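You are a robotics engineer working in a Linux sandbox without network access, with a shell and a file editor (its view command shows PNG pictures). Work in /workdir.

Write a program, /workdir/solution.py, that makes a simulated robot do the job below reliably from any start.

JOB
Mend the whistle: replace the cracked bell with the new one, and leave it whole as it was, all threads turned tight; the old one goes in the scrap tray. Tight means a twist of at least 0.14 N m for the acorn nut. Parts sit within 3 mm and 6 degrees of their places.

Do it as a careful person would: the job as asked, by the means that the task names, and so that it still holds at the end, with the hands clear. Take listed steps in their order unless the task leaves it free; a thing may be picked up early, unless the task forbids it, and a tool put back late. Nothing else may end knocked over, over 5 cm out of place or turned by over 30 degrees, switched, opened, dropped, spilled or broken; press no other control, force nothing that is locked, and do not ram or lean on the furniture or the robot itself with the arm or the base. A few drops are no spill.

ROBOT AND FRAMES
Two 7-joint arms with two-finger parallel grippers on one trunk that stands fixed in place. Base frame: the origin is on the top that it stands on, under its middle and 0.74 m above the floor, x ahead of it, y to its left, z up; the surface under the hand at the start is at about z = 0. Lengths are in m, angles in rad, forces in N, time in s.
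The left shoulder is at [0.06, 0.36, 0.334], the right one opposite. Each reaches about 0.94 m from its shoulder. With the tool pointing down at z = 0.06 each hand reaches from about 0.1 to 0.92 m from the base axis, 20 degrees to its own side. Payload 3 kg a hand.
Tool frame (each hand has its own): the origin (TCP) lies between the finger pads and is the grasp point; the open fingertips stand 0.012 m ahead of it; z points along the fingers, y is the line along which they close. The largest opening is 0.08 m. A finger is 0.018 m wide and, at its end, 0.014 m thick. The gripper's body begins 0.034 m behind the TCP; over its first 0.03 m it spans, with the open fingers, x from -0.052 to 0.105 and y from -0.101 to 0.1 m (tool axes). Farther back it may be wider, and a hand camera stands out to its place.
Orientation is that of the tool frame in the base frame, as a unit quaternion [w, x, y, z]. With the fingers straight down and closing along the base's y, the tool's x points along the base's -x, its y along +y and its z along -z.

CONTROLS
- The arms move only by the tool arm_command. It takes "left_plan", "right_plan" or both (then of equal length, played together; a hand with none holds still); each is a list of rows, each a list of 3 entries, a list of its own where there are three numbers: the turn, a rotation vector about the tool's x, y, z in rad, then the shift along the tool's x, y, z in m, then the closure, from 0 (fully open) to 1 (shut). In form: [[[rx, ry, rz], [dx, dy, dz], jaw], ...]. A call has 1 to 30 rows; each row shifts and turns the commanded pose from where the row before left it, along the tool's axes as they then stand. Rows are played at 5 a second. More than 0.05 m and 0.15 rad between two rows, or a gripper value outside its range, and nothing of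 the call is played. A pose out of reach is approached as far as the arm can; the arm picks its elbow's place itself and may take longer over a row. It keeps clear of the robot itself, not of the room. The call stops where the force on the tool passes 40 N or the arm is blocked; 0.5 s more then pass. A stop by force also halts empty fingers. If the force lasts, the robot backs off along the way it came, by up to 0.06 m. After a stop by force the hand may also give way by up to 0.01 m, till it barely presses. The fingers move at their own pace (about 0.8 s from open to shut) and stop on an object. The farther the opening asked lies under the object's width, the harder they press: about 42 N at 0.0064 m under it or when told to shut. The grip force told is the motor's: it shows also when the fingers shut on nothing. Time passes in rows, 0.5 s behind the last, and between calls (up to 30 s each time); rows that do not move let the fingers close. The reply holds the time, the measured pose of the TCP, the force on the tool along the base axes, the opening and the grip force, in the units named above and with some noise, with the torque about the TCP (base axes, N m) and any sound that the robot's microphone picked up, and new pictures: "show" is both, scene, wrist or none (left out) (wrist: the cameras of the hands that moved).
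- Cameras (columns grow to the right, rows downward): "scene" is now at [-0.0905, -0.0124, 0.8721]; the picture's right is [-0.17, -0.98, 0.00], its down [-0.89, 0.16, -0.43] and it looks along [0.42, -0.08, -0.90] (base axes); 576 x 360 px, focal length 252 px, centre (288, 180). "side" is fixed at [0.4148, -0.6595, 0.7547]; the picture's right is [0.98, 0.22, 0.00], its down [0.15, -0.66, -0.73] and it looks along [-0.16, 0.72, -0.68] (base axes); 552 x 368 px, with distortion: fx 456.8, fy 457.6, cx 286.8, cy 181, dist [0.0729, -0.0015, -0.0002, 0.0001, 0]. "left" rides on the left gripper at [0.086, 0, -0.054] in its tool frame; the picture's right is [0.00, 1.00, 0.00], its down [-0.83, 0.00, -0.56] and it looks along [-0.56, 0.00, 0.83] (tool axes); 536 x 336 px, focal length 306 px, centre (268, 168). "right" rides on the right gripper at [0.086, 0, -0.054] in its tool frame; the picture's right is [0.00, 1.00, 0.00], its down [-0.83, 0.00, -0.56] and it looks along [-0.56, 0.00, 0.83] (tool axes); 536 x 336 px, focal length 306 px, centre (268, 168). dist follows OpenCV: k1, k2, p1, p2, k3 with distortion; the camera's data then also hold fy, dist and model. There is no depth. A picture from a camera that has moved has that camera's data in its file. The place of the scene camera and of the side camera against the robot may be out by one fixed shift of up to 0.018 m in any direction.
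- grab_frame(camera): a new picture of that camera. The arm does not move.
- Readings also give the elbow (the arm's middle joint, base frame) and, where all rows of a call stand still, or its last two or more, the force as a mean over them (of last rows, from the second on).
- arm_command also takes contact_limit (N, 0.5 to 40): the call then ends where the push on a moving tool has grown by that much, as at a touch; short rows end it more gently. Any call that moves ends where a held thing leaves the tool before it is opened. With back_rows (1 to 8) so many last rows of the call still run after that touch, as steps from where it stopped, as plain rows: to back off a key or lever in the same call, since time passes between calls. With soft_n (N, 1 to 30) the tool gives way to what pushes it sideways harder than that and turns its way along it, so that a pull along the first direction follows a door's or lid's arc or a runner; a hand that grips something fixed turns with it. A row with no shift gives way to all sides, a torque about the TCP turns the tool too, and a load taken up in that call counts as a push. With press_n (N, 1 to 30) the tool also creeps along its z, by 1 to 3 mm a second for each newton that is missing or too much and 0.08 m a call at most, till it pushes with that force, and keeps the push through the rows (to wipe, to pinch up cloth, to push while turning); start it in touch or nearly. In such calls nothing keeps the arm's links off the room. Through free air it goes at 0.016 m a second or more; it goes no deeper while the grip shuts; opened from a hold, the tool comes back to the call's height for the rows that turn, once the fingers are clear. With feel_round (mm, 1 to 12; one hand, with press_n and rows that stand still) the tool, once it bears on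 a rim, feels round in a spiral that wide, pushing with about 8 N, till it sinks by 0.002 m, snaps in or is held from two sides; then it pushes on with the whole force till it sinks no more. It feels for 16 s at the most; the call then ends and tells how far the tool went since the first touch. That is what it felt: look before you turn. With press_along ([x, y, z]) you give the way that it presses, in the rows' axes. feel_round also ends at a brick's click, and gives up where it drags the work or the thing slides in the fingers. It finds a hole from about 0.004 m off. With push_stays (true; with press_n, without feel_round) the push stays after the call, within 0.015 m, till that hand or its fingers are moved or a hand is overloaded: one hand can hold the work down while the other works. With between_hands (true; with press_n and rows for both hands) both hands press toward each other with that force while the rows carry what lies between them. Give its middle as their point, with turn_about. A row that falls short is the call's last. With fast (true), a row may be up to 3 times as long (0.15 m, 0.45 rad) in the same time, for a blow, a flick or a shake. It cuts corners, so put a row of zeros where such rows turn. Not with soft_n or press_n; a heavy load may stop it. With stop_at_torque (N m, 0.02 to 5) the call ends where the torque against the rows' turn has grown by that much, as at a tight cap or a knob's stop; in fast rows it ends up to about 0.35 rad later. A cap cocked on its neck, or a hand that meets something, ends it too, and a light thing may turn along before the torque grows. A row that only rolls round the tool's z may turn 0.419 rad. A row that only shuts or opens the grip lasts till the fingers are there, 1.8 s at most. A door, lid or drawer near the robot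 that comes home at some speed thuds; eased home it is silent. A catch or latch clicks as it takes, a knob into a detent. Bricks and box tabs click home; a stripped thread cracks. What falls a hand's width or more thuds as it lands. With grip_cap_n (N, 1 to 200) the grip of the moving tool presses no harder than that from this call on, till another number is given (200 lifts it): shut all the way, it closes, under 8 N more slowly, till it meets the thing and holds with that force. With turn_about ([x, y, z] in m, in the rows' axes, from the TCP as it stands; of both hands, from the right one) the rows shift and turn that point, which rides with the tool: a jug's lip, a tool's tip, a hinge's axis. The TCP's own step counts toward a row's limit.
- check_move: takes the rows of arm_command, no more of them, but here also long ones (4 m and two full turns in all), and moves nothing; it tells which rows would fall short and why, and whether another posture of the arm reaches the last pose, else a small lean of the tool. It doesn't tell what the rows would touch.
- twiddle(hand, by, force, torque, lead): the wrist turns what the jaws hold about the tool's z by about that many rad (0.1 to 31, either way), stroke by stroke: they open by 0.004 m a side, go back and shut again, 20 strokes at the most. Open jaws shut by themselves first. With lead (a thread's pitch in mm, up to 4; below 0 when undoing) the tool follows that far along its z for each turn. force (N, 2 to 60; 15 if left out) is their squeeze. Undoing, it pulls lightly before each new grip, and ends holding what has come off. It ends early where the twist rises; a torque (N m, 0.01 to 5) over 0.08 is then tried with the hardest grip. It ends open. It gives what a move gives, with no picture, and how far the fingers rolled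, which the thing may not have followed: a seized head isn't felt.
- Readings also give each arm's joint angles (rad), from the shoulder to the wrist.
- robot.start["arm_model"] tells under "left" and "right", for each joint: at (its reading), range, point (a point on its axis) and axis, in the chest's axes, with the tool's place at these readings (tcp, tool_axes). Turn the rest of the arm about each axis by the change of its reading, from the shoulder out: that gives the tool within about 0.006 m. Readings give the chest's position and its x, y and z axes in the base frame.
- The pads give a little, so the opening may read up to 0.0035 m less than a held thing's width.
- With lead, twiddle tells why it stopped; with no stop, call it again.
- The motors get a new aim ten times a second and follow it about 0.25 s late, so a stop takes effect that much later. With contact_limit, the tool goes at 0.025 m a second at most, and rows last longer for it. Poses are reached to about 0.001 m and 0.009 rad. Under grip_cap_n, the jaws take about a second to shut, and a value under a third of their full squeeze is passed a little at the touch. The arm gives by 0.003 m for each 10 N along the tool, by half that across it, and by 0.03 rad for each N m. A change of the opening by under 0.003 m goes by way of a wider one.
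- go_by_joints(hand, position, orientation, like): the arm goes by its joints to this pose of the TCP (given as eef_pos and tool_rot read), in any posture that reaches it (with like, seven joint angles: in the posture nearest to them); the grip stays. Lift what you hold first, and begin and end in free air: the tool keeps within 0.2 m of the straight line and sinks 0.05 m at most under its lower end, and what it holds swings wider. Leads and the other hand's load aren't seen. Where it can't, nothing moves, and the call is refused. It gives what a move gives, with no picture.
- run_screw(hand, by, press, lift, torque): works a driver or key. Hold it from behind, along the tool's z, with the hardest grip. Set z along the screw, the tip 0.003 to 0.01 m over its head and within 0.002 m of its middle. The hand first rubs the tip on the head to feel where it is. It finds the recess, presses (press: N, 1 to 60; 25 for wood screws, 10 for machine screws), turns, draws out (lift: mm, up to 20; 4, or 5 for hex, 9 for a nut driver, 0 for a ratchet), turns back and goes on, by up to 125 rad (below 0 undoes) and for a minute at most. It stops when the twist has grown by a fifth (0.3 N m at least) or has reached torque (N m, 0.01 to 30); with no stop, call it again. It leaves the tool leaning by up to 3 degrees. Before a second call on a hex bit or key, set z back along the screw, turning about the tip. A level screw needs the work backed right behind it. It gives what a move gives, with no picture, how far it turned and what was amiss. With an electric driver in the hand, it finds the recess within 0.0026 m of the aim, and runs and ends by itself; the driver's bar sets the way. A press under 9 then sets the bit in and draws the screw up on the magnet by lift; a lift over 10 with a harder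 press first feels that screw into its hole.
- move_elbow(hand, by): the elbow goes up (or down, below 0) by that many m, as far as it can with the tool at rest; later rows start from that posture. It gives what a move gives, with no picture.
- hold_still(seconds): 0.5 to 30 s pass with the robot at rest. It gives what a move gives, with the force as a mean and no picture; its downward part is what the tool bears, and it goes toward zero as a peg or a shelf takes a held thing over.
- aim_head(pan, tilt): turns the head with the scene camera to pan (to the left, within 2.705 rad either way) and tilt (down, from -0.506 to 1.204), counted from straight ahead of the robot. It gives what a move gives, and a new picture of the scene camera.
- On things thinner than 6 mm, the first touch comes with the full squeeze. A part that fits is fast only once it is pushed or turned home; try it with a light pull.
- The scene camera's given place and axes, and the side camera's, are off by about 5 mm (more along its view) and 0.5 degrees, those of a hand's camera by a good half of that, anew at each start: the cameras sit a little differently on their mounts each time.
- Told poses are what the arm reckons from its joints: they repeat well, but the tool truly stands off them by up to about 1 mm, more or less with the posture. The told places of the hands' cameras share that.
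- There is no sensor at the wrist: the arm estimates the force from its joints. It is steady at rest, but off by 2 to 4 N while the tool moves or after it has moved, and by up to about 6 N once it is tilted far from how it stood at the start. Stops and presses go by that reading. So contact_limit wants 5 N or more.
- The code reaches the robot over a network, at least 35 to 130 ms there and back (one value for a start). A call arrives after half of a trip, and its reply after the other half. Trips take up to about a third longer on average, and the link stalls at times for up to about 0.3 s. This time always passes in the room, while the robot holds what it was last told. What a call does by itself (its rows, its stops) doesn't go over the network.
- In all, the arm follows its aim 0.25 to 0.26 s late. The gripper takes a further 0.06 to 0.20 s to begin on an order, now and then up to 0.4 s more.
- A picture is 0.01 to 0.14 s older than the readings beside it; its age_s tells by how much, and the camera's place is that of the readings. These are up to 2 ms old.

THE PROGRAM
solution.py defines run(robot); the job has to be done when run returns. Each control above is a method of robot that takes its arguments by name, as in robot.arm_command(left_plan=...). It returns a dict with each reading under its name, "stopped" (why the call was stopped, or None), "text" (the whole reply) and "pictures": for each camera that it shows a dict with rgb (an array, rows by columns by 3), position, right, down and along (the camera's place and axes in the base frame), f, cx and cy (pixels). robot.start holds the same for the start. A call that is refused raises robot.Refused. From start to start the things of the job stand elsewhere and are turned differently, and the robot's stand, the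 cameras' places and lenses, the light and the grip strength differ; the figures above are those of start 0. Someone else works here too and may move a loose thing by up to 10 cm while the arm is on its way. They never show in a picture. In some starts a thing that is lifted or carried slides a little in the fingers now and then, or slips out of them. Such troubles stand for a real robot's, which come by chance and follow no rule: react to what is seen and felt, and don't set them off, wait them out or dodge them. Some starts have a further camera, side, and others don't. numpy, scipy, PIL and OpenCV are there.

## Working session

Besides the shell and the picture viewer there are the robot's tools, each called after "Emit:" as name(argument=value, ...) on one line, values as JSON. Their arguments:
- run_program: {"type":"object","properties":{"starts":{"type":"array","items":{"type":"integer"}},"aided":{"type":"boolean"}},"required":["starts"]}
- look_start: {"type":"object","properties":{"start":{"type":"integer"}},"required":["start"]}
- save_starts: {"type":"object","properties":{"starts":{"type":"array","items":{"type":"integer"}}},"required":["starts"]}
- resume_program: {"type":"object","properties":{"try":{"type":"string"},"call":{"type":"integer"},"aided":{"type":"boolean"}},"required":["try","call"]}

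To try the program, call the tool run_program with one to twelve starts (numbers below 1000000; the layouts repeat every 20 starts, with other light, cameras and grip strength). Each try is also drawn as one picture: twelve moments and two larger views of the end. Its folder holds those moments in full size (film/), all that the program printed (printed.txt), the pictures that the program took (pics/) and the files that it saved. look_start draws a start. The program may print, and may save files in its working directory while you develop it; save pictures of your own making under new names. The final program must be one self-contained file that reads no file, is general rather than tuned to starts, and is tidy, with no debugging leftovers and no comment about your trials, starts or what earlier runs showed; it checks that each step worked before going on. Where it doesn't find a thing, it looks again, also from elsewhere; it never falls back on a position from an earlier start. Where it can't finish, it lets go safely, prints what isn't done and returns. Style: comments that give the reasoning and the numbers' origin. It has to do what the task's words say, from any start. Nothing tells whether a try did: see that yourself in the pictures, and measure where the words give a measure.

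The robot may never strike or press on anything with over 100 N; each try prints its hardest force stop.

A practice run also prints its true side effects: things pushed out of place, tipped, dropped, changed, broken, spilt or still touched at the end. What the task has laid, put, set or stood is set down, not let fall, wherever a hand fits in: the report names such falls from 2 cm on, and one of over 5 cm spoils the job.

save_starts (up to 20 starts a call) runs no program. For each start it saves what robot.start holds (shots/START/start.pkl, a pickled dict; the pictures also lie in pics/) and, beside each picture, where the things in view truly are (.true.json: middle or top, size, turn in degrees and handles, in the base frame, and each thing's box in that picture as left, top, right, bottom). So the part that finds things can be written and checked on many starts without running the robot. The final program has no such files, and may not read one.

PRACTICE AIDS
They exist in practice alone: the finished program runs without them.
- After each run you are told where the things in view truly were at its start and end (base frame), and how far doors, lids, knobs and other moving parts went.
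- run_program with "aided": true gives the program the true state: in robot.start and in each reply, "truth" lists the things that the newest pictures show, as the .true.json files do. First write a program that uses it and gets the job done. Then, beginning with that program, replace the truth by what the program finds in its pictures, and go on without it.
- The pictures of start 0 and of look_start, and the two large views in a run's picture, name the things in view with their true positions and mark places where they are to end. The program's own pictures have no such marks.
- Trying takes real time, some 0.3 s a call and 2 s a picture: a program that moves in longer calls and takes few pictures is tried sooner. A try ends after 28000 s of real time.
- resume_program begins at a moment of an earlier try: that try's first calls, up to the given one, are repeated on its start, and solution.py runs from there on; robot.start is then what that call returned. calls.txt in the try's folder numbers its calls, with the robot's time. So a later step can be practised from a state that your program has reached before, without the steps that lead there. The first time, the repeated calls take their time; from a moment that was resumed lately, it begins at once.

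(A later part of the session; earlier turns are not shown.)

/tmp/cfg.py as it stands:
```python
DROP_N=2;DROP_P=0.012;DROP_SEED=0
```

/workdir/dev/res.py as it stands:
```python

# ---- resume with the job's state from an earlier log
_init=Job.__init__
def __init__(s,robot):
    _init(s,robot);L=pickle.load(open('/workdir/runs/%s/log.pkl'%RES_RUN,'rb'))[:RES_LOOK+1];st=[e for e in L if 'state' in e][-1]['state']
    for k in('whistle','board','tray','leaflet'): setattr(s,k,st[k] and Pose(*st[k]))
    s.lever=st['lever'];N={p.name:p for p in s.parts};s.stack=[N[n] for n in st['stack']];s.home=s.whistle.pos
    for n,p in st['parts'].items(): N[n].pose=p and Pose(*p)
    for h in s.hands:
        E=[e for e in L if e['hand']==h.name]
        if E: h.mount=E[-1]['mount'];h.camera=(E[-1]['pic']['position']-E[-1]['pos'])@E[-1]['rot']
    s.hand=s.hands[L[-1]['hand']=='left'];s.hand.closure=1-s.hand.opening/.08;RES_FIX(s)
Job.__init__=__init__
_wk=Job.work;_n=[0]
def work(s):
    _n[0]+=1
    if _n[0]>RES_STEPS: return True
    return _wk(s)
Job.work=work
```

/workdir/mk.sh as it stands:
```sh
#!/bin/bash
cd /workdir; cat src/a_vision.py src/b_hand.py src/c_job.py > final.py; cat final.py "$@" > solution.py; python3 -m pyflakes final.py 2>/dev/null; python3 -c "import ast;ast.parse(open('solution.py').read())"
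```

```bash
cd /workdir; sed -n 285,670p src/c_job.py
```

```text
    def sightings(self, view, part):
        """The few places in a picture that look most like the part, lying in any way."""
        floor, others, rots = self.floor(part), self.scenery(part), attitudes(part.rests, 0.4)
        spots, scores = [], []
        for tile in self.board.pos + grid(np.arange(-0.32, 0.17, 0.08), span(0.56, 0.08), [0.0]):
            near = floor.under(tile + level_shifts(0.04, 0.002))
            near = near[view.shows(near + UP * 0.005, others) & (near[:, 2] < 0.07)]  # up to a bell's top
            if self.leaflet:  # nothing stays on its slope, and its print shows the parts
                near = near[LEAFLET.beyond(self.leaflet, near) > -0.005]
            if len(near):
                spot = near[len(near) // 2]
                spots.append(near)
                scores.append(np.max([view.scan(part.model, part.resting(spot, rot), near - spot) for rot in rots], 0))
        spots, scores, found = np.vstack(spots), np.hstack(scores), []
        for _ in range(10):
            score, spot = scores.max(), spots[scores.argmax()]
            scores[apart(spots, spot) < 0.015] = -1
            pose, quality = self.see_loose([view], part, [part.resting(spot, rot) for rot in rots], 0.004)
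            if quality > SEEN - 0.1:
                found.append((score + quality, part.middle(pose)))
        return [middle for _, middle in sorted(found, key=first, reverse=True)[:3]]

    def inspect(self, part, place):
        """Look closely from two sides whether the part is there, and how it lies: (quality, pose)."""
        self.use(place)
        hand, views = self.hand, []
        hand.open()
        inward = unit((self.board.pos - place) * [1, 1, 0] + 1e-9)
        for wanted in hand.middle + np.array([-0.9, 0.9]):
            tools = [(5 * height + abs(yaw) + 20 * aside,
                      Pose(np.r_[(place + aside * inward)[:2], height], facing(wanted + yaw)))
                     for height in (0.13, 0.17, TRAVEL) for yaw in span(2.4, 0.4) for aside in (0, 0.03, 0.06)]
            tool = self.plan(part, [Option(cost, tool, 0.066) for cost, tool in tools
                                    if all(between(tool.rot, view.tool.rot) > 0.7 for view in views)]).tool
            with suppress(Trouble):  # a view from a little short of there does as well
                hand.travel(*tool)
            views.append(hand.look())
        spot = self.floor(part).under(place)
        leans = [*part.rests, *np.arange(0.35, min(part.rests[-1] + 0.4, 3), 0.35)]  # it may lean on an edge
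        pose, quality = self.see_loose(views, part, [part.resting(spot, rot) for rot in attitudes(leans, 0.25)], 0.008)
        # Clutter may lie under an outline by chance, but its edges do not run along it in both pictures.
        agreement = np.mean([view.scan(part.model, pose, np.zeros((1, 3)), self.scenery(part)) for view in views])
        return np.sqrt(quality * max(agreement, 0)), pose

    def find(self, part):
        """Look for a lost part: on the stem, then from high up."""
        self.use(self.whistle.pos)
        if part.last_seen is not None and apart(part.last_seen, self.whistle.pos) < 0.06 and self.check_stem(part):
            return
        tried, faint = [], []
        for view in self.lookouts():
            for place in self.sightings(view, part):
                if all(apart(place, other) > 0.015 for other in tried):
                    tried.append(place)
                    with suppress(NoWay):
                        quality, part.pose = self.inspect(part, place)
                        if quality > SEEN:
                            return
                        if quality > FAINT and self.has_room(part):
                            faint.append((quality, part.pose))
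                        part.pose = None
        if not faint:
            part.last_seen = self.whistle.pos
            raise Trouble(f'the {part.name} was not found')
        part.pose = max(faint, key=first)[1]

    def see_load(self, view):
        """Measure whether the held part has slid or swung between the pads.

        From one picture a shift along the line of sight is hard to tell, so the
        part is taken to slide along the fingers and swing about the pads only.
        """
        hand, part = self.hand, self.hand.load
        model, (pos, rot) = [(part.shape, -part.waist)], hand.load_pose
        waist = Pose(pos + rot[:, 2] * part.waist, rot)
        pose, quality = fit([view], model, waist, (0, 0.001, 0, 0, 0, 0), reaches=(2, 2))
        slides = np.outer(span(0.014, 0.0004), hand.pose.rot[:, 2])
        for angles in ([0.0], span(0.6, 0.06)):  # each further freedom has to earn its place
            swung = [Pose(waist.pos, turn(hand.pose.rot[:, 1] * angle) @ rot) for angle in angles]
            moved, better = locate(view, model, swung, slides, (0, 0.001, 0.003, 0.02, 0.1, 0))
            if better > max(quality + 0.1, SEEN):
                pose, quality = moved, better
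        if quality > SEEN - 0.1:
            hand.load_pose = Pose(pose.pos - pose.rot[:, 2] * part.waist, pose.rot)
        if not hand.holds_straight:
            raise Trouble(f'the {part.name} has swung in the fingers')

    def see_resting_load(self, view, height):
        """Measure the held part while its foot is at a known height, which settles its depth."""
        hand, part = self.hand, self.hand.load
        pos, rot = hand.load_pose
        shifts = grid(span(0.004, 0.0004), span(0.0012, 0.0004), [0.0]) @ rot.T
        pose, quality = locate(view, part.model, [Pose(np.r_[pos[:2], height], rot)], shifts, STANDING)
        if quality > SEEN:
            hand.load_pose = pose

    # ---- planning

    def failed_near(self, place, *hands):
        return sum(hand in hands and apart(pose.pos, place) < 0.05 for hand, pose in self.failures)

    def use(self, *places):
        """Work with the hand that suits these places; an arm cannot fold up near its own base."""
        def cost(hand):
            reaches = apart(hand.shoulder, np.array(places))
            awkward = np.sum(np.maximum(0, 0.31 - reaches) + np.maximum(0, reaches - 0.72))
            failed = max(self.failed_near(place, hand) for place in places)
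            return 30 * min(awkward, 0.05) + failed + 0.2 * hand.side + 0.4 * (hand is not self.hand)

        hand = min(self.hands, key=cost)
        if hand is not self.hand:
            idle, = set(self.hands) - {hand}
            idle.park()
            was_parked, self.hand = self.hand is not None, hand
            if was_parked:
                hand.unpark()
        if hand.mount is None and self.whistle:
            self.calibrate()

    def cramped(self, places):
        """The cost of working near an arm's base: that arm is in the way, or folded up."""
        return 20 * sum(np.maximum(0, 0.31 - apart(hand.shoulder, places)) for hand in self.hands)

    def rank(self, part, options):
        """The options at which the hand is clear of everything, the roomiest and cheapest first.

        What is clear on a height map can be reached straight from above.
        """
        hand, terrain = self.hand, self.obstacles(part)

        def fit_in(tool, width):
            """By how much the hand must be raised there, and what that place costs."""
            points = placed(hand_points(round(width, 3)), tool)
            lift = max(0, np.max(terrain.height(points) + 0.001 - points[:, 2]))
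            # Up to 3.5 mm higher the pads still bear, and a part that is set down does not fall.
            if lift > 0.0035 or points[:, 0].max() > self.board.pos[0] + WALL:
                return lift, np.inf
            tight = sum(price * np.any(points[:, 2] + lift < terrain.height(points, margin))
                        for margin, price in ((0.002, 1.5), (0.008, 0.6), (0.02, 0.3)))
            failed = sum(other is hand and apart(pos, tool.pos) < 0.03 and between(rot, tool.rot) < 0.5
                         for other, (pos, rot) in self.failures)
            folded = max(0, 0.29 - apart(hand.shoulder, tool.pos - WRIST * tool.rot[:, 2]))
            return lift, 100 * lift + tight + self.cramped(tool.pos) + 40 * folded + failed

        ranked = []
        for option in options:
            lift, cost = fit_in(option.tool, option.width)
            if cost < np.inf:
                cost += sum(fit_in(tool, 2 * part.shape.radius)[1] for tool in option.later) / 2
            if cost < np.inf:
                raised = Pose(option.tool.pos + UP * lift, option.tool.rot)
                ranked.append(option._replace(cost=option.cost + cost, tool=raised))
        return sorted(ranked, key=first)

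    def plan(self, part, options):
        """The best option that the arm reaches."""
        hand, refused = self.hand, []

        def reaches(tool):
            if len(refused) > 100 or any(apart(tool.pos, p) < 0.03 and between(tool.rot, r) < 0.15 for p, r in refused):
                return False
            if hand.reaches(hand.way(tool)):
                return True
            refused.append(tool)
            return False

        for option in self.rank(part, options):
            if all(map(reaches, [*option.later, option.tool])):
                self.attempt = (hand, option.tool)
                return option
        self.attempt = (hand, options[0].tool)
        raise NoWay(f'the {hand.name} hand has no way to handle the {part.name} there')

    def grasps(self, part):
        """Ways to close on a loose part. The more the tool is in line with it, the better."""
        hand, (pos, rot), height = self.hand, part.pose, part.shape.height
        axis, along = rot[:, 2], min(part.grip, height - 0.004)
        point = pos + axis * (along if axis[2] > -0.7 else height - along)
        if abs(axis[2]) > 0.7:
            ways = [(0, hand.middle / 2 + swing, point) for swing in span(3.0, 0.2)]
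        else:  # lying: across it; for want of room end to end, or aslant so that the pads swing it round
            heading, ways = np.arctan2(axis[1], axis[0]), []
            for swing in np.linspace(0, 2 * np.pi, 40, endpoint=False):
                slant = np.arcsin(abs(np.sin(swing)))
                if slant < 0.7:
                    ways.append((5 * slant, heading + swing, point))
                elif part is not self.collar:
                    ways.append((3 + 3 * (np.pi / 2 - slant), heading + swing, part.middle()))
        lowest, options = self.floor(part).height(part.middle()) + 0.013, []
        for cost, yaw, point in ways:
            for lean, aside in grid(span(1.0, 0.1), [0, -0.005, 0.005]):  # the pads are 18 mm wide
                tool = Pose(np.r_[point[:2], max(point[2], lowest)] + facing(yaw)[:, 0] * aside, facing(yaw, lean))
                back = -tool.rot[:, 2]
                if part.shape.reach(back @ rot) + back @ (pos - tool.pos) < 0.031:  # clear of the palm
                    askew = np.arccos(np.clip(back @ axis, -1, 1))
                    price = hand.effort(yaw, pos) + 0.1 * abs(lean) + 2 * askew + 0.8 * (askew > 0.05)
                    options.append(Option(cost + price + 300 * abs(aside), tool, part.width(tool.rot[:, 1])))
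        # In a tight place the fingers make do with half their gap.
        narrow = [option._replace(cost=option.cost + 3, width=option.width - GAP / 2) for option in options]
        return options + narrow * part.astray

    def has_room(self, part):
        """Whether the fingers can get round a loose part."""
        return bool(self.rank(part, self.grasps(part)))

    def placing(self, spot, yaw, lean=0.0):
        """The tool pose that rests the held part on a spot, upright or leaning by so much."""
        hold = self.hand.hold
        rot = righting(facing(yaw) @ hold.rot[:, 2], lean) @ facing(yaw)
        return Pose(self.hand.load.resting(spot, rot @ hold.rot).pos - rot @ hold.pos, rot)

    def placings(self, cost, spot, yaw):
        """Ways to leave the held part on a spot, each with the lean that it then has."""
        hand, part = self.hand, self.hand.load
        # Up to 0.5 a part rights itself, since its foot's rim is then still beyond its centre of mass.
        leans = [0, 0.15, 0.3] + [0.4, 0.5, np.pi / 2, part.rests[-1]] * bool(spot[2] < TRAY_RIM)
        for lean in [0] if hand.holds_straight else leans:
            option = Option(cost + 3 * lean, self.placing(spot, yaw, lean), hand.opening, (spot, yaw, lean))
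            if lean < 1:
                yield option
            else:  # laid down, best where the hand can then lean well over its top to take it again
                x, y, _ = option.tool.rot @ hand.hold.rot[:, 2]
                over = spot + UP * max(0.016, part.shape.radius)
                yield option._replace(later=[Pose(over, facing(np.arctan2(y, x), 0.75))])
                yield option._replace(later=[Pose(over, facing(np.arctan2(-y, -x), -0.55))])
                yield option._replace(cost=option.cost + 4)

    def places(self, part):
        """Where a part can be put away, as (cost, spot): the cracked bell in the tray, others on the board."""
        terrain, room = self.obstacles(part), max(part.shape.radius, part.shape.height / 2) + 0.006
        if self.goes_in_tray(part) and self.hand.holds_straight:
            spots = placed(level_shifts(0.030, 0.010) + UP * (TRAY_FLOOR - TRAY_RIM), self.tray)
            costs = 100 * apart(spots, self.tray.pos)
        else:
            spots = placed(grid(span(0.075, 0.015), span(0.21, 0.015), [0.0]), self.board)
            near_edge = np.maximum(0, BOARD.beyond(self.board, spots) + room + 0.025)
            crowded = sum(terrain.height(spots, room + more) > BOARD_TOP + 0.002 for more in (0.015, 0.03, 0.045))
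            costs = 2 * apart(spots, self.whistle.pos) + 10 * near_edge + 0.4 * crowded + self.cramped(spots)
        free = terrain.height(spots, room) < spots[:, 2] + 0.002
        # Only high up is there room for the hand to lean far enough to stand a lying part up.
        stands = [] if self.hand.holds_straight else self.stands(part)
        return (sorted(zip(costs[free], spots[free]), key=first)[:60]
                + [(0.5, pose.pos + UP * BELL.height) for pose in stands])

    # ---- handling

    def close_on(self, part, force=HOLD):
        """Shut the fingers and check by their opening that the part is between them."""
        hand = self.hand
        hand.shut(force)
        if not 2 * part.shape.radius - 0.006 < hand.opening < part.width(hand.pose.rot[:, 1]) + 0.003:
            part.lose(part.middle())
            raise Trouble(f'the fingers did not close on the {part.name}')

    def take(self, part, force=HOLD):
        """Grip the part between the open fingers, and note how it sits in them."""
        hand = self.hand
        self.close_on(part, force)
        # The pads centre the part and square it to their faces.
        pos, rot = hand.pose
        axis = part.pose.rot[:, 2] @ rot
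        axis = unit(axis * ([1, 0, 1] if abs(axis[1]) < 0.7 else [0, 1, 0]))
        middle = (part.middle() - pos) @ rot * [1, 0, 1]
        hand.load, hand.hold = part, Pose(middle - axis * part.shape.height / 2, DOWN @ righting(DOWN @ axis).T)
        if part.upright:
            self.see_resting_load(hand.look(), part.pose.pos[2])

    def comes_free(self):
        """Pull on the held part a mm at a time, and give up well before the whistle (12 N) lifts."""
        hand = self.hand
        start, height = hand.aim.pos, hand.pose.pos[2]
        for k in range(1, 7):
            hand.move(start + UP * 0.001 * k)
            if hand.reading[hand.name + '_force'][2] < -6:
                break
        else:
            if hand.pose.pos[2] > height + 0.004:
                return True
        hand.move(start)
        return False

    def reach_round(self, part):
        """Bring the open fingers down round a part that is on the stem, in line with it."""
        hand = self.hand
        if not self.check_stem(part):
            raise Trouble(f'the {part.name} is not on the stem')
        pos, rot = part.pose
        tool = Pose(pos + rot[:, 2] * part.grip, righting(rot[:, 2]).T @ DOWN)
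        self.attempt = (hand, tool)
        hand.open(2 * part.shape.radius + 0.02)
        hand.go(tool.pos + rot[:, 2] * (OVER_STEM - tool.pos[2]), tool.rot)
        hand.go(tool.pos, contact_limit=TOUCH + 2)
        hand.settle(tool.pos)

    def pick_from_stem(self, part):
        hand = self.hand
        self.reach_round(part)
        self.tight = False
        if part is self.nut and part.upright:
            self.unscrew()
        else:
            self.take(part)
            if not self.comes_free():
                raise Trouble(f'the {part.name} sticks on the stem')
        self.stack = [other for other in self.stack if other is not part]
        pos, rot = hand.load_pose
        clear = self.whistle.pos[2] + BODY.height + 0.01 - (pos[2] - part.shape.reach(-rot[2]))
        hand.go(hand.aim.pos + UP * max(clear, 0), step=0.005, contact_limit=TOUCH + 3)

    def pick_loose(self, part):
        """Close in on a part, and measure it anew at each stop in case it has been moved."""
        hand, views, planned = self.hand, [], part.middle()
        _, tool, width, *_ = self.plan(part, self.grasps(part))

        def measured_grip():
            views.append(hand.look())
            pose, quality = self.see_loose(views[-1:] if part.upright else views, part, [part.pose])
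            in_sight = views[-1].outline(part.model, part.pose, self.scenery(part))[2] > 0.65
            if in_sight:  # else the last measure stands, and the fingers will tell
                part.pose, part.last_seen = pose if quality > SEEN - 0.05 else None, planned
            if part.pose is None or apart(part.middle(), planned) > 0.005:
                raise Trouble(f'the {part.name} is not where it was')
            return tool.pos + (part.middle() - planned) * [1, 1, 0]

        hand.open(width + GAP)
        hand.travel(np.r_[tool.pos[:2], planned[2] + part.width(UP) / 2 + 0.035], tool.rot)
        grip = measured_grip()
        hand.go(np.r_[grip[:2], hand.aim.pos[2]])
        hand.go(grip + UP * 0.001, step=0.01, contact_limit=TOUCH + 1)
        hand.settle(measured_grip())
        self.take(part)
        hand.go(hand.aim.pos + UP * 0.03, step=0.01)

    def draw_out(self, part):
        """Where the fingers cannot get round a part, press their tips on it and draw it into the open."""
        middle = part.middle()
        self.use(middle)
        hand, floor, around = self.hand, self.floor(part).height(middle), level_shifts(0.05, 0.002) + 1e-6
        walls = around[self.obstacles(part).height(middle + around) > min(floor, TRAY_FLOOR) + 0.012]
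        way = -unit(np.sum(walls / apart(walls, 0)[:, None] ** 2, axis=0) + 1e-9) * [1, 1, 0]
        lowest = np.r_[middle[:2], min(floor, TRAY_FLOOR) + min(2 * part.shape.radius, part.shape.height) - 0.002]
        options = []
        for yaw, lean, ahead in grid(hand.middle / 2 + span(3.0, 0.2), span(1.0, 0.2), np.arange(0, 0.013, 0.003)):
            rot = facing(yaw, lean)
            tool = Pose(lowest + way * ahead - rot[:, 2] * 0.012, rot)
            options.append(Option(hand.effort(yaw, middle) + abs(lean) + 400 * ahead, tool, -GAP))
        tool = self.plan(part, options).tool
        self.failures.append(self.attempt)  # if it has to be done again, then in another way
        hand.shut(HOLD)
        hand.travel(tool.pos + UP * (part.shape.height + 0.015), tool.rot)
        self.lower(part.shape.height + 0.01)
        part.lose(middle)
        self.tray = None  # it may come along
        hand.move(hand.aim.pos - UP * 0.001)
        hand.move(hand.aim.pos + way * 0.025, step=0.003)
        self.withdraw()

    def pick(self, part, goal):
        """Take a part from wherever it is, with a hand that also reaches the goal if one does."""
        self.use(part.middle(), part.middle(), goal)
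        if self.on_stem(part):
            self.pick_from_stem(part)
        else:
            self.pick_loose(part)

    def has_followed(self, part):
        """Whether a part that was just let go has gone along with one of the fingers."""
        view, sideways = self.hand.look(), self.hand.pose.rot[:, 1]
        pose, quality = locate(view, part.model, [part.pose], np.outer(span(0.0045, 0.0003), sideways), FREE)
        followed = quality > SEEN and abs((pose.pos - part.pose.pos) @ sideways) > 0.0017
        if followed:
            part.pose = pose
        return followed

    def let_go(self):
        """Open by stages and draw the fingers slowly up past the part.

        A part can cling to a pad. A push of 7 mm down, about 20 N, wipes it off.
        """
        hand, part = self.hand, self.hand.load
        part.pose, held, here = hand.load_pose, hand.opening, hand.aim.pos
        for gap in (0.006, 0.012, 0.018):
            hand.open(held + gap)
            if not self.has_followed(part):
                break
```

```bash
cd /workdir; cat src/a_vision.py
```

```text
"""Mend the whistle: swap its cracked bell for the new one.

The whistle is a stack on an upright stem: bell, lock collar, acorn nut. The
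nut is unscrewed and laid aside with the collar, the cracked bell is stood in
the scrap tray, and the stack is built again with the new bell.

Everything is found in the pictures of the hand cameras, by fitting the things'
outlines to the edges in them. Sizes are those of the things themselves, as
measured in close pictures from several sides. Lengths are in m and angles in
rad, but the profiles are in mm.
"""
from collections import namedtuple
from contextlib import suppress
from functools import lru_cache
from operator import itemgetter

import cv2
import numpy as np
from scipy.spatial.transform import Rotation

EYE = np.eye(3)
UP = EYE[2]
DOWN = np.diag([-1.0, 1.0, -1.0])  # the tool's axes with the fingers straight down

Pose = namedtuple('Pose', 'pos rot')
# A pose that the hand might take round something of that width, what it is meant for,
# and further poses that must be open to the hand as well.
Option = namedtuple('Option', 'cost tool width purpose later', defaults=[None, ()])
first, second = itemgetter(0), itemgetter(1)


# ------------------------------------------------------------------ geometry

def turn(vector):
    return Rotation.from_rotvec(vector).as_matrix()


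def rotvec(rot):
    return Rotation.from_matrix(rot).as_rotvec()


def unit(vectors):
    return vectors / np.linalg.norm(vectors, axis=-1, keepdims=True)


def facing(yaw, lean=0.0):
    """The tool pointing down, turned about the vertical and leant toward its camera."""
    return turn(UP * yaw) @ turn([0, lean, 0]) @ DOWN


def yaw_of(rot):
    """How far the tool is turned about the vertical, by the line along which its fingers close."""
    return np.arctan2(-rot[0, 1], rot[1, 1])


def tilt(rot):
    """The angle between a frame's z and the vertical."""
    return np.arccos(np.clip(rot[2, 2], -1, 1))


def between(a, b):
    """The angle between two frames."""
    return np.linalg.norm(rotvec(a.T @ b))


def righting(axis, lean=0.0):
    """The least turn that makes an axis point up, or lean by so much."""
    about = unit(np.cross(axis, UP) + [0, 1e-9, 0])
    return turn(about * (np.arccos(np.clip(axis[2], -1, 1)) - lean))


def attitudes(leans, step):
    """Frames whose z leans by each of these angles, in directions about `step` apart."""
    return [turn(UP * heading) @ turn([0, lean, 0]) for lean in leans
            for heading in np.linspace(0, 2 * np.pi, 1 + int(2 * np.pi * np.sin(lean) / step), endpoint=False)]


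def apart(a, b):
    """The distance of two points as seen from above."""
    return np.linalg.norm((a - b)[..., :2], axis=-1)


def span(half, step):
    """Values from -half to half, zero among them."""
    return np.arange(-round(half / step), round(half / step) + 1) * step


def grid(*axes):
    return np.stack(np.meshgrid(*axes, indexing='ij'), -1).reshape(-1, len(axes))


def level_shifts(half, step):
    return grid(span(half, step), span(half, step), [0.0])


def ring(radius, height, count):
    angles = np.linspace(0, 2 * np.pi, count, endpoint=False)
    return np.c_[radius * np.cos(angles), radius * np.sin(angles), np.full(count, height)]


def block(low, high, gap):
    """Points on the faces of a box."""
    points = grid(*(np.linspace(a, b, int((b - a) / gap) + 2) for a, b in zip(low, high)))
    return points[np.any((points == low) | (points == high), axis=1)]


def placed(points, pose):
    return pose.pos + points @ pose.rot.T


# -------------------------------------------------------------------- shapes

class Turned:
    """A lathe-turned solid, given by the corners (radius, height) of its profile.

    A corner marked 'edge' shows as a line even inside the silhouette. One marked
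    'blank' only hides things: the real shape is not round there, or never seen.
    """
    CELL = 0.0002  # the grain of the section that sight lines are tested against

    def __init__(self, *profile):
        self.corners = np.array([corner[:2] for corner in profile], float) / 1000
        self.marks = [corner[2] if len(corner) > 2 else None for corner in profile]
        self.radius, self.height = self.corners.max(0)
        cells = np.round(self.corners / self.CELL).astype(np.int32) + [0, 2]
        section = np.zeros(cells.max(0)[::-1] + 3, np.uint8)
        cv2.fillPoly(section, [cells], 1)
        # Shrunk by a cell, so that no surface hides itself.
        self.section = cv2.erode(section, np.ones((3, 3), np.uint8)) > 0
        self.surface = np.vstack([ring(r, z, 1 + int(2 * np.pi * r / 0.001))
                                  for a, b in zip(self.corners, self.corners[1:])
                                  for r, z in np.linspace(a, b, 2 + int(np.linalg.norm(b - a) / 0.001))])

    def reach(self, way):
        """How far it extends from its foot in a direction, given in its own axes."""
        return np.max(self.corners @ [np.hypot(way[0], way[1]), way[2]])

    def outline(self, eye, gap):
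        """Points about `gap` apart on the edges seen from `eye`, and their tangents."""
        radii, heights = self.corners.T
        sides = np.diff(self.corners, axis=0)
        bearing = np.arctan2(eye[1], eye[0])
        # Side k faces the eye where swing[k] * cos(angle - bearing) > level[k].
        swing = sides[:, 1] * np.hypot(eye[0], eye[1])
        level = sides[:, 1] * radii[:-1] - sides[:, 0] * (heights[:-1] - eye[2])
        points, tangents = [], []
        for k in range(1, len(radii) - 1):
            if self.marks[k] == 'blank':
                continue
            a = np.linspace(0, 2 * np.pi, max(16, int(2 * np.pi * radii[k] / gap)), endpoint=False)
            below, above = (swing[j] * np.cos(a - bearing) > level[j] for j in (k - 1, k))
            a = a[below | above if self.marks[k] == 'edge' else below ^ above]
            points.append(np.c_[radii[k] * np.cos(a), radii[k] * np.sin(a), np.full(len(a), heights[k])])
            tangents.append(np.c_[-np.sin(a), np.cos(a), 0 * a])
            if abs(level[k]) < abs(swing[k]) and self.marks[k + 1] != 'blank':
                n = max(1, int(np.linalg.norm(sides[k]) / gap))
                r, z = (self.corners[k] + np.outer((np.arange(n) + 0.5) / n, sides[k])).T
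                for a in bearing + np.arccos(level[k] / swing[k]) * np.array([-1, 1]):
                    points.append(np.c_[r * np.cos(a), r * np.sin(a), z])
                    tangents.append(np.tile(unit(sides[k][[0, 0, 1]] * [np.cos(a), np.sin(a), 1]), (n, 1)))
        return np.vstack(points), np.vstack(tangents)

    def hides(self, points, eye):
        """Which of the points lie behind this solid."""
        way = unit(eye - points)
        size = np.hypot(self.radius, self.height / 2)
        nearest = np.sum((UP * self.height / 2 - points) * way, 1)
        start = np.maximum(nearest - size, 0.0003)
        steps = start[:, None] + np.outer(np.maximum(nearest + size - start, 0), np.linspace(0, 1, 48) ** 1.5)
        x, y, z = np.moveaxis(points[:, None] + steps[..., None] * way[:, None], -1, 0) / self.CELL
        rows = np.clip(np.round(z) + 2, 0, self.section.shape[0] - 1).astype(int)
        columns = np.minimum(np.round(np.hypot(x, y)), self.section.shape[1] - 1).astype(int)
        return self.section[rows, columns].any(1)


class Frame:
    """A rectangle as seen from above. It may slope up along its x, or be sunk inside a rim."""
    height = 0.0
    RIM = 0.006  # the width of a rim

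    def __init__(self, half_x, half_y, corner=0.0, slope=0.0, depth=0.0):
        self.half, self.corner, self.slope, self.depth = np.array([half_x, half_y]), corner, slope, depth
        self.plane = np.array([[1, 0, slope], [0, 1, 0]])
        flat = grid(span(half_x, 0.001), span(half_y, 0.001))
        self.surface = flat @ self.plane - np.outer(self.covers(flat, self.RIM), UP * depth)

    def covers(self, points, margin=0.0):
        return np.all(np.abs(points[:, :2]) < self.half - margin, axis=1)

    def outline(self, eye, gap):
        """Points on the four sides without the rounded corners, and their tangents."""
        points, tangents = [], []
        for along, across in ((0, 1), (1, 0)):
            steps = span(self.half[along] - self.corner, 3 * gap)
            for side in (-1, 1):
                points.append(np.outer(steps, self.plane[along]) + side * self.half[across] * self.plane[across])
                tangents.append(np.tile(unit(self.plane[along]), (len(steps), 1)))
        return np.vstack(points), np.vstack(tangents)

    def hides(self, points, eye):
        """Which of the points lie behind the rectangle, or in it and behind its rim."""
        over, eye_over = (p[..., 2] - self.slope * p[..., 0] for p in (points, eye))
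        cuts = points + (eye - points) * (over / (over - eye_over))[:, None]
        sunk = self.covers(points) & (self.depth > 0)
        return (over * np.sign(eye_over) < -0.001) & np.where(sunk, ~self.covers(cuts, self.RIM), self.covers(cuts))

    def beyond(self, pose, point):
        """How far a point lies outside the rectangle (below 0: inside)."""
        return np.max(np.abs((point - pose.pos) @ pose.rot)[..., :2] - self.half, axis=-1)


BODY = Turned((0, 0), (47.7, 0), (47.7, 11.5), (44.5, 13.5), (13, 13.5, 'blank'), (13, 52, 'blank'),
              (21, 66, 'blank'), (21, 70), (6.8, 70, 'edge'), (6.8, 128, 'edge'), (4, 128),
              (4, 150.4, 'edge'), (0, 150.4))
BELL = Turned((19.8, 50, 'blank'), (19.8, 0, 'edge'), (20.9, 0, 'edge'), (20.9, 50), (19.8, 53, 'edge'),
              (4.1, 54, 'edge'), (4.1, 50, 'blank'), (19.8, 50, 'blank'))
COLLAR = Turned((5.2, 0), (12, 0, 'edge'), (12, 8, 'edge'), (11.4, 9), (5.2, 9, 'edge'), (5.2, 0))
NUT = Turned((0, 0), (10.9, 0), (10.9, 9.3), (8.5, 10.5), (9.2, 15), (8.4, 20), (5.9, 25),
             (3.1, 28.5), (1, 30), (0, 30))
CROWN = np.vstack([ring(radius, BELL.height, 120) for radius in np.arange(0, 0.02, 0.001)])  # a bell's flat top
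LEVER = ring(0.043, 0.065, 72)  # where the knob of the whistle's lever may be
BOARD_TOP, TRAY_FLOOR, TRAY_RIM, LEAFLET_MIDDLE = 0.009, 0.013, 0.037, 0.133  # heights over the table
WALL = 0.37  # how far there is room behind the board's middle; the wall is a cm farther
BOARD = Frame(0.100, 0.240)
TRAY = Frame(0.065, 0.055, corner=0.012, depth=TRAY_RIM - TRAY_FLOOR)
LEAFLET = Frame(0.096, 0.210, slope=LEAFLET_MIDDLE / 0.096)


class Terrain:
    """The height of things over the table, as a map seen from above."""
    CELL = 0.002
    CORNER, SIZE = np.array([-0.3, -0.9]), np.array([600, 900])

    def __init__(self, points):
        self.maps = {0: np.zeros(self.SIZE, np.float32)}
        np.maximum.at(self.maps[0], self.cells(points), points[:, 2])

    def cells(self, points):
        cells = np.clip((points[..., :2] - self.CORNER) / self.CELL, 0, self.SIZE - 1).astype(int)
        return cells[..., 0], cells[..., 1]

    def height(self, points, margin=0):
        """The greatest height within a margin round each point."""
        if margin not in self.maps:
            width = 2 * round(margin / self.CELL) + 1
            self.maps[margin] = cv2.dilate(self.maps[0], cv2.getStructuringElement(cv2.MORPH_ELLIPSE, (width, width)))
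        return self.maps[margin][self.cells(points)]

    def under(self, points):
        """The points, brought down on what lies under them."""
        return points * [1, 1, 0] + UP * self.height(points)[..., None]


# -------------------------------------------------------------------- vision
# A model is a list of (shape, height of its foot on the model's axis).

class View:
    """A hand camera's picture, with that hand's fingers in it."""
    # Pad and finger as boxes in the tool's axes, y counted from the pad's face.
    FINGER = np.array([[[-0.011, 0.0005, -0.013], [0.011, 0.019, 0.014]],
                       [[-0.013, 0.005, -0.060], [0.013, 0.034, -0.004]]])

    def __init__(self, picture, tool, opening, mount):
        self.tool, self.opening = tool, opening
        axes = np.array([picture[key] for key in ('right', 'down', 'along')], float).T
        self.told = Pose(np.array(picture['position'], float), Rotation.from_matrix(axes).as_matrix())
        self.remount(mount)
        focal = np.array([picture['f'], picture.get('fy') or picture['f']], float)
        self.focal, self.centre = focal, np.array([picture['cx'], picture['cy']]) - 0.5
        rgb = np.ascontiguousarray(picture['rgb'])
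        if picture.get('dist') is not None:
            lens = np.array([[focal[0], 0, self.centre[0]], [0, focal[1], self.centre[1]], [0, 0, 1]])
            rgb = cv2.undistort(rgb, lens, np.array(picture['dist'], float))
        # Colour counts for more than brightness, since shadows make edges too.
        lab = cv2.cvtColor(rgb.astype(np.float32) / 255, cv2.COLOR_RGB2Lab) * np.float32([1, 1.5, 1.5])
        self.lab = cv2.GaussianBlur(lab, (0, 0), 0.7)
        # The edge direction at each pixel as a doubled angle: of size 1 on a clear edge,
        # and near 0 where the slope is under 1.5 a pixel, the grain of the picture.
        dx, dy = (cv2.Sobel(self.lab, cv2.CV_32F, k, 1 - k) / 8 for k in (1, 0))
        xx, yy, xy = (cv2.GaussianBlur(np.sum(a * b, 2), (0, 0), 1.0) for a, b in ((dx, dx), (dy, dy), (dx, dy)))
        self.direction = (xx - yy + 2j * xy) / (xx + yy + 1.5 ** 2)

    def remount(self, mount):
        """Correct the camera's told pose by a shift and a turn in its own axes."""
        self.mount = mount
        self.eye = self.told.pos + self.told.rot @ mount[:3]
        self.axes = self.told.rot @ turn(mount[3:])

    def project(self, points):
        seen = (points - self.eye) @ self.axes
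        return seen[..., :2] / np.maximum(seen[..., 2:], 1e-3) * self.focal + self.centre

    def inside(self, pixels):
        return np.all((pixels > 2) & (pixels < np.array(self.lab.shape[1::-1]) - 3), axis=-1)

    def behind_fingers(self, points):
        start = (self.eye - self.tool.pos) @ self.tool.rot
        way = (points - self.eye) @ self.tool.rot + 1e-12
        hidden = np.zeros(len(points), bool)
        for mirror in np.array([[1, 1, 1], [1, -1, 1]]):
            for box in self.FINGER + [0, self.opening / 2, 0]:
                cuts = (box[:, None] - start * mirror) / (way * mirror)
                hidden |= cuts.min(0).max(1) < np.minimum(cuts.max(0).min(1), 1)
        return hidden

    def unhidden(self, points, things):
        """Which points no thing (model, pose) stands in front of."""
        clear = np.ones(len(points), bool)
        for model, (pos, rot) in things:
            for shape, foot in model:
                base = pos + rot[:, 2] * foot
                clear[clear] = ~shape.hides((points[clear] - base) @ rot, (self.eye - base) @ rot)
        return clear

    def shows(self, points, others):
        return self.inside(self.project(points)) & ~self.behind_fingers(points) & self.unhidden(points, others)

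    def colours(self, points):
        """Lightness (0 to 100) and redness (0 on grey, 50 and more on red) at the points' pixels."""
        pixels = np.float32(self.project(points))[None]
        lightness, redness, _ = cv2.remap(self.lab, pixels, None, cv2.INTER_LINEAR)[0].T
        return lightness, redness / 1.5

    def crown_evidence(self, pose, others):
        """Above 0 if a bell's top is at the end where the pose has it, below 0 if at the other.

        Both ends have the same outline, but only the top shows a dark hole amid bright brass.
        """
        evidence = 0
        for height, sign in ((BELL.height, 1), (0, -1)):
            hole, brass = (placed(ring(radius, height, 12), pose) for radius in (0.001, 0.009))
            if sign * unit(self.eye - hole[0]) @ pose.rot[:, 2] > 0.25 and self.shows(brass, others).all():
                dark, bright = self.colours(hole)[0].min(), np.quantile(self.colours(brass)[0], 0.2)
                evidence += sign * (1 if dark < 0.6 * bright else -1)
        return evidence

    def outline(self, model, pose, others=()):
        """The model's visible edge points, their normals in the picture, and their share of all."""
        eye = (self.eye - pose.pos) @ pose.rot
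        points, tangents = [], []
        for shape, foot in model:
            gap = 2.5 * np.linalg.norm(eye - UP * (foot + shape.height / 2)) / self.focal[0]  # 2.5 px
            found = shape.outline(eye - UP * foot, gap)
            points.append(pose.pos + (found[0] + UP * foot) @ pose.rot.T)
            tangents.append(found[1] @ pose.rot.T)
        points, tangents = np.vstack(points), np.vstack(tangents)
        front = self.unhidden(points, [(model, pose)])
        points, tangents = points[front], tangents[front]
        seen = self.shows(points, others)
        points, tangents = points[seen], tangents[seen]
        along = unit(self.project(points + 1e-4 * tangents) - self.project(points) + 1e-12)
        return points, along[:, ::-1] * [1, -1], len(points) / max(len(seen), 1)

    def scan(self, model, pose, shifts, others=()):
        """How well the picture's edges run along the outline at each shift: 1 at best, 0 by chance."""
        points, normals, share = self.outline(model, pose, others)
        if len(points) < 12:
            return np.zeros(len(shifts))
        few = slice(None, None, len(points) // 120 + 1)
        pixels = self.project(points[few] + shifts[:, None])
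        inside = self.inside(pixels)
        columns, rows = np.moveaxis(np.round(pixels * inside[..., None]).astype(int), -1, 0)
        # Less its mean, the pattern gives nothing for a straight line, however well that matches one side.
        pattern = (normals[few] @ [1, -1j]) ** 2
        pattern = (pattern - pattern.mean()) / (pattern.std() + 0.01)
        agreement = (self.direction[rows, columns] * pattern).real
        return np.mean(agreement * inside, 1) * min(1, share / 0.6)  # a scrap of outline fits anywhere

    def edges(self, pixels, normals, reach):
        """The offset along each normal to the likeliest edge within reach, and its weight (0 to 1)."""
        steps = np.arange(-reach - 1, reach + 1.1, 0.5)
        across = pixels[:, None] + steps[:, None] * normals[:, None]
        along = normals[:, None, ::-1] * [1, -1]
        line = np.mean([cv2.remap(self.lab, np.float32(across + k * along), None, cv2.INTER_LINEAR,
                                  borderMode=cv2.BORDER_REPLICATE) for k in (-1, 0, 1)], axis=0)
        slope = np.linalg.norm(line[:, 2:] - line[:, :-2], axis=2)
        before, here, after, steps = slope[:, :-2], slope[:, 1:-1], slope[:, 2:], steps[2:-2]
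        merit = ((here >= before) & (here > after)) * np.sqrt(here) * np.exp(-0.5 * (steps / reach) ** 2)
        best = np.arange(len(pixels)), merit.argmax(1)
        vertex = 0.25 * (before - after)[best] / np.minimum((before + after - 2 * here)[best], -1e-6)
        strength = here[best] * (merit[best] > 0)
        return np.clip(steps[best[1]] + vertex, -reach, reach), strength ** 2 / (strength ** 2 + 2.5 ** 2)


# How far a fit may shift a thing along its own x, y, z and turn it about them; 0 holds that fixed.
STANDING = (0.005, 0.005, 0, 0, 0, 0)
STANDING_TURNED = (0.005, 0.005, 0, 0, 0, 0.1)
LEANING = (0.005, 0.005, 0, 0.002, 0.002, 0)
RISING = (0, 0.0005, 0.003, 0, 0, 0)
FREE = (0.003, 0.003, 0.003, 0.1, 0.1, 0)
FIXED = (0, 0, 0, 0, 0, 0)
MOUNT = (0.003, 0.003, 0.003, 0.006, 0.006, 0.006)  # the stated error of a hand camera's mount


def fit(views, model, pose, slack, others=(), mount_slack=FIXED, reaches=(4, 3, 2, 2, 2)):
    """Pull the outline onto the pictures' edges by robust least squares.

    Returns the pose, and the share of the outline that then lies within a pixel of an edge.
    With mount_slack the views' common mount is fitted too.
    """
    slack = np.r_[slack, mount_slack]
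    free = np.flatnonzero(slack)
    change, mount = np.zeros(12), views[0].mount

    def apply(view, change):
        view.remount(mount + change[6:])
        return Pose(pose.pos + pose.rot @ change[:3], pose.rot @ turn(change[3:6]))

    for reach in reaches:
        slopes, found, shares = [], [], []
        for view in views:
            now = apply(view, change)
            points, normals, share = view.outline(model, now, others)
            if len(points) < 8:
                return pose, 0.0
            pixels, own = view.project(points), (points - now.pos) @ now.rot
            columns = []
            for k in free:
                pos, rot = apply(view, change + 1e-5 * np.eye(12)[k])
                columns.append(np.sum((view.project(pos + own @ rot.T) - pixels) * normals, 1) / 1e-5)
            slopes.append(np.transpose(columns))
            found.append(view.edges(pixels, normals, reach))
            shares.append(share)
        slopes, (offsets, weights) = np.vstack(slopes), np.hstack(found)
        step, prior = np.zeros(len(free)), 1 / slack[free] ** 2
        for scale in np.geomspace(reach, max(0.5, reach / 5), 5):
            # Neighbouring points err alike, so four of them count as one.
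            w = weights / (1 + ((offsets - slopes @ step) / scale) ** 2) ** 2 / 4
            step = np.linalg.solve(slopes.T * w @ slopes + np.diag(prior),
                                   slopes.T @ (w * offsets) - prior * change[free])
        change[free] += step
    quality = np.mean(weights * (np.abs(offsets - slopes @ step) < 1)) * min(1, np.mean(shares) / 0.4)
    return [apply(view, change) for view in views][0], float(quality)


def best_scan(view, model, poses, shifts, others=()):
    """The best of the poses, each tried at every shift: (score, pose)."""
    tried = []
    for pose in poses:
        scores = view.scan(model, pose, shifts, others)
        tried.append((scores.max(), Pose(pose.pos + shifts[scores.argmax()], pose.rot)))
    return max(tried, key=first)


def locate(view, model, poses, shifts, slack, others=()):
    """Scan, then fit: (pose, quality)."""
    return fit([view], model, best_scan(view, model, poses, shifts, others)[1], slack, others)
```

```bash
cd /workdir; cp -r src src_bak_1215; echo "RES_RUN='061_start173';RES_LOOK=61;RES_STEPS=8;RES_FIX=lambda s:(setattr(s.old,'pose',Pose(np.array([.275,.146,.009]),EYE)),setattr(s.nut,'astray',True))" > /tmp/cfg.py; ./mk.sh dev/probe.py /tmp/cfg.py dev/res.py; sed -n 400,415p runs/061_start173/calls.txt | cut -c1-150; grep -n "fit #6[01]" runs/061_start173/dbg.txt
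```

```text
400 610.2 s arm_command
401 611.0 s arm_command
402 611.9 s arm_command
403 614.2 s arm_command
404 615.2 s arm_command
405 616.0 s arm_command
406 617.0 s arm_command
407 618.8 s arm_command
408 619.6 s arm_command
409 620.4 s arm_command
410 623.0 s arm_command
411 626.5 s hold_still
412 630.0 s arm_command
413 631.5 s move_elbow
414 636.3 s arm_command
415 639.3 s arm_command
237:616    fit #60 has_followed bell q 0.75 [275.1 146.5  35.4] err [ 0.1  0.5 -0.6] tilt 0/0
239:620    fit #61 set_down cracked bell q 0.77 [274.8 146.4  36. ] err [-0.2  0.4  0. ] tilt 0/0
```

Emit:
resume_program(try="061_start173", call=409, aided=true)

```text
start 173: the program ran to its end; ended at 868 s after 93 calls; force stops 0; side effects: none; picture: runs/062_start173/film.png
truly, at the start (base frame, m): new bell middle [0.268, 0.256, 0.036], turned 159.0 degrees; lock collar middle [0.21, 0.07, 0.147], turned -90.0 degrees; acorn nut middle [0.21, 0.07, 0.167], turned -90.0 degrees; cracked bell middle [0.21, 0.07, 0.116], turned -90.0 degrees; scrap tray top [0.2, -0.08, 0.013], turned 90.0 degrees; leaflet middle [0.43, 0.178, 0.133], turned -93.0 degrees; whistle body middle [0.21, 0.069, 0.085], turned -90.0 degrees; scrap tray middle [0.2, -0.08, 0.023], turned -90.0 degrees; whistle board middle [0.2, 0.07, 0.005], turned -90.0 degrees
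truly, at the end (base frame, m): new bell middle [0.268, 0.256, 0.036], turned 159.0 degrees; lock collar middle [0.124, 0.04, 0.014], turned -45.0 degrees; acorn nut middle [0.243, -0.114, 0.028], turned -45.0 degrees; cracked bell middle [0.275, 0.146, 0.036], turned -69.0 degrees; scrap tray top [0.201, -0.08, 0.013], turned 90.0 degrees
The whistle is mended.
```

```bash
cd /workdir; cat runs/062_start173/dbg.txt | cut -c1-200; cat runs/062_start173/printed.txt
```

```text
0 draw_out acorn nut right
0   plan draw_out cost 8.1 [ 242.3 -109.2   46.9] yaw -34 lean -23  0
643    stop [ 242.4 -108.1   48.6] stopped in row 23 (right hand): the force on the tool change [] F [-3.6, -0.8, 2.3]
656 survey right
660    fit #0 see_frame scrap tray q 0.74 [201.1 -78.3  37. ] err [ 0.1  1.7 14. ] tilt 0/0
660 find acorn nut right
664    fit #1 sightings acorn nut q 0.00 [123.5  39.7  24. ] err [-119.5  152.7   -4. ] tilt 0/0
664    fit #1 sightings acorn nut q 0.73 [ 247.5 -112.8   22. ] err [ 4.5  0.2 -6. ] tilt 104/0
664    fit #1 sightings acorn nut q 0.67 [ 251.  -117.9   22.4] err [ 8.  -4.9 -5.6] tilt 102/0
664    fit #1 sightings acorn nut q 0.57 [258.  253.7  71.5] err [ 15.  366.7  43.5] tilt 103/0
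664    fit #1 sightings acorn nut q 0.49 [274.4 137.9  78. ] err [ 31.4 250.9  50. ] tilt 0/0
664    fit #1 sightings acorn nut q 0.52 [ 56.4 280.8  15. ] err [-186.6  393.8  -13. ] tilt 0/0
664    fit #1 sightings acorn nut q 0.54 [216.1  32.3  31.9] err [-26.9 145.3   3.9] tilt 103/0
664    fit #1 sightings acorn nut q 0.41 [ 288.2 -150.4   24. ] err [ 45.2 -37.4  -4. ] tilt 0/0
664    fit #1 sightings acorn nut q 0.54 [270.3 260.4  71.4] err [ 27.3 373.4  43.4] tilt 104/0
664    fit #1 sightings acorn nut q 0.52 [  58.  -277.7    8.7] err [-185.  -164.7  -19.3] tilt 103/0
664 inspect acorn nut right
680    posture right [-0.4  0.  -0.7  1.9  0.   1.3 -0.2] [ 0.8 -0.1 -1.9  1.8 -0.1  1.3 -0. ] None
680    posture left [ 0.8 -0.1 -1.8  1.8 -0.1  1.3 -0. ] [-1.   0.  -0.1  1.9  0.   1.3 -0.1] None
692   plan inspect cost 0.7 [ 247.5 -112.8  130. ] yaw -97 lean 0  0
703   plan inspect cost 0.7 [ 247.5 -112.8  130. ] yaw 6 lean 0  0
714    fit #3 inspect acorn nut q 0.83 [ 242.8 -113.7   28. ] err [-0.2 -0.7  0. ] tilt 0/0
714   -> 0.79
714 draw_out acorn nut left
714   plan draw_out cost 1.8 [ 240.2 -109.8   46.9] yaw -57 lean -23  0
739    stop [ 240.5 -109.4   54.6] stopped in row 22 (left hand): the force on the tool changed [] F [1.2, 0.4, 1.9]
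752 survey left
761    posture left [-0.5  0.1 -0.7  1.8  0.   1.3 -0.2] [ 0.7 -0.1 -1.8  1.9 -0.1  1.3 -0.1] None
761    posture right [ 0.8 -0.1 -1.9  1.8 -0.1  1.3 -0. ] [-1.   0.  -0.2  1.9 -0.   1.3 -0.1] None
779    fit #4 see_frame scrap tray q 0.76 [200.9 -76.8  37. ] err [-0.1  3.2 14. ] tilt 0/0
779 find acorn nut right
783    fit #5 sightings acorn nut q 0.00 [122.9  40.   24. ] err [-120.1  154.    -4. ] tilt 0/0
783    fit #5 sightings acorn nut q 0.65 [ 243.6 -113.8   28. ] err [0.6 0.2 0. ] tilt 0/0
783    fit #5 sightings acorn nut q 0.51 [259.1 258.7  78. ] err [ 16.1 372.7  50. ] tilt 0/0
783    fit #5 sightings acorn nut q 0.52 [  58.2 -277.1    9.2] err [-184.8 -163.1  -18.8] tilt 103/0
783    fit #5 sightings acorn nut q 0.49 [266.6 149.7  72.7] err [ 23.6 263.7  44.7] tilt 103/0
783    fit #5 sightings acorn nut q 0.65 [ 252.4 -116.1   21.3] err [ 9.4 -2.1 -6.7] tilt 104/0
783    fit #5 sightings acorn nut q 0.60 [ 62.  281.2   9.2] err [-181.   395.2  -18.8] tilt 103/0
783    fit #5 sightings acorn nut q 0.65 [215.8  29.6  31.5] err [-27.2 143.6   3.5] tilt 104/0
783    fit #5 sightings acorn nut q 0.56 [269.3 261.7  72.3] err [ 26.3 375.7  44.3] tilt 103/0
783    fit #5 sightings acorn nut q 0.53 [272.2 248.8  71.1] err [ 29.2 362.8  43.1] tilt 104/0
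783 inspect acorn nut right
792   plan inspect cost 0.7 [ 243.6 -113.8  130. ] yaw -6 lean 0  0
802   plan inspect cost 0.7 [ 243.6 -113.8  130. ] yaw 97 lean 0  0
813    fit #7 inspect acorn nut q 0.88 [ 243.7 -113.1   28. ] err [0.7 0.9 0. ] tilt 0/0
813   -> 0.80
813 draw_out acorn nut right
813   plan draw_out cost 3.2 [ 239.1 -107.    46.9] yaw 126 lean 23  0
836    stop [ 237.7 -105.2   52.9] stopped in row 21 (right hand): the force on the tool change [] F [-2.1, -0.1, 1.7]
848 survey right
855    fit #8 see_frame scrap tray q 0.70 [200.6 -76.7  37. ] err [-0.4  3.3 14. ] tilt 0/0
855 finish right
The whistle is mended.
```

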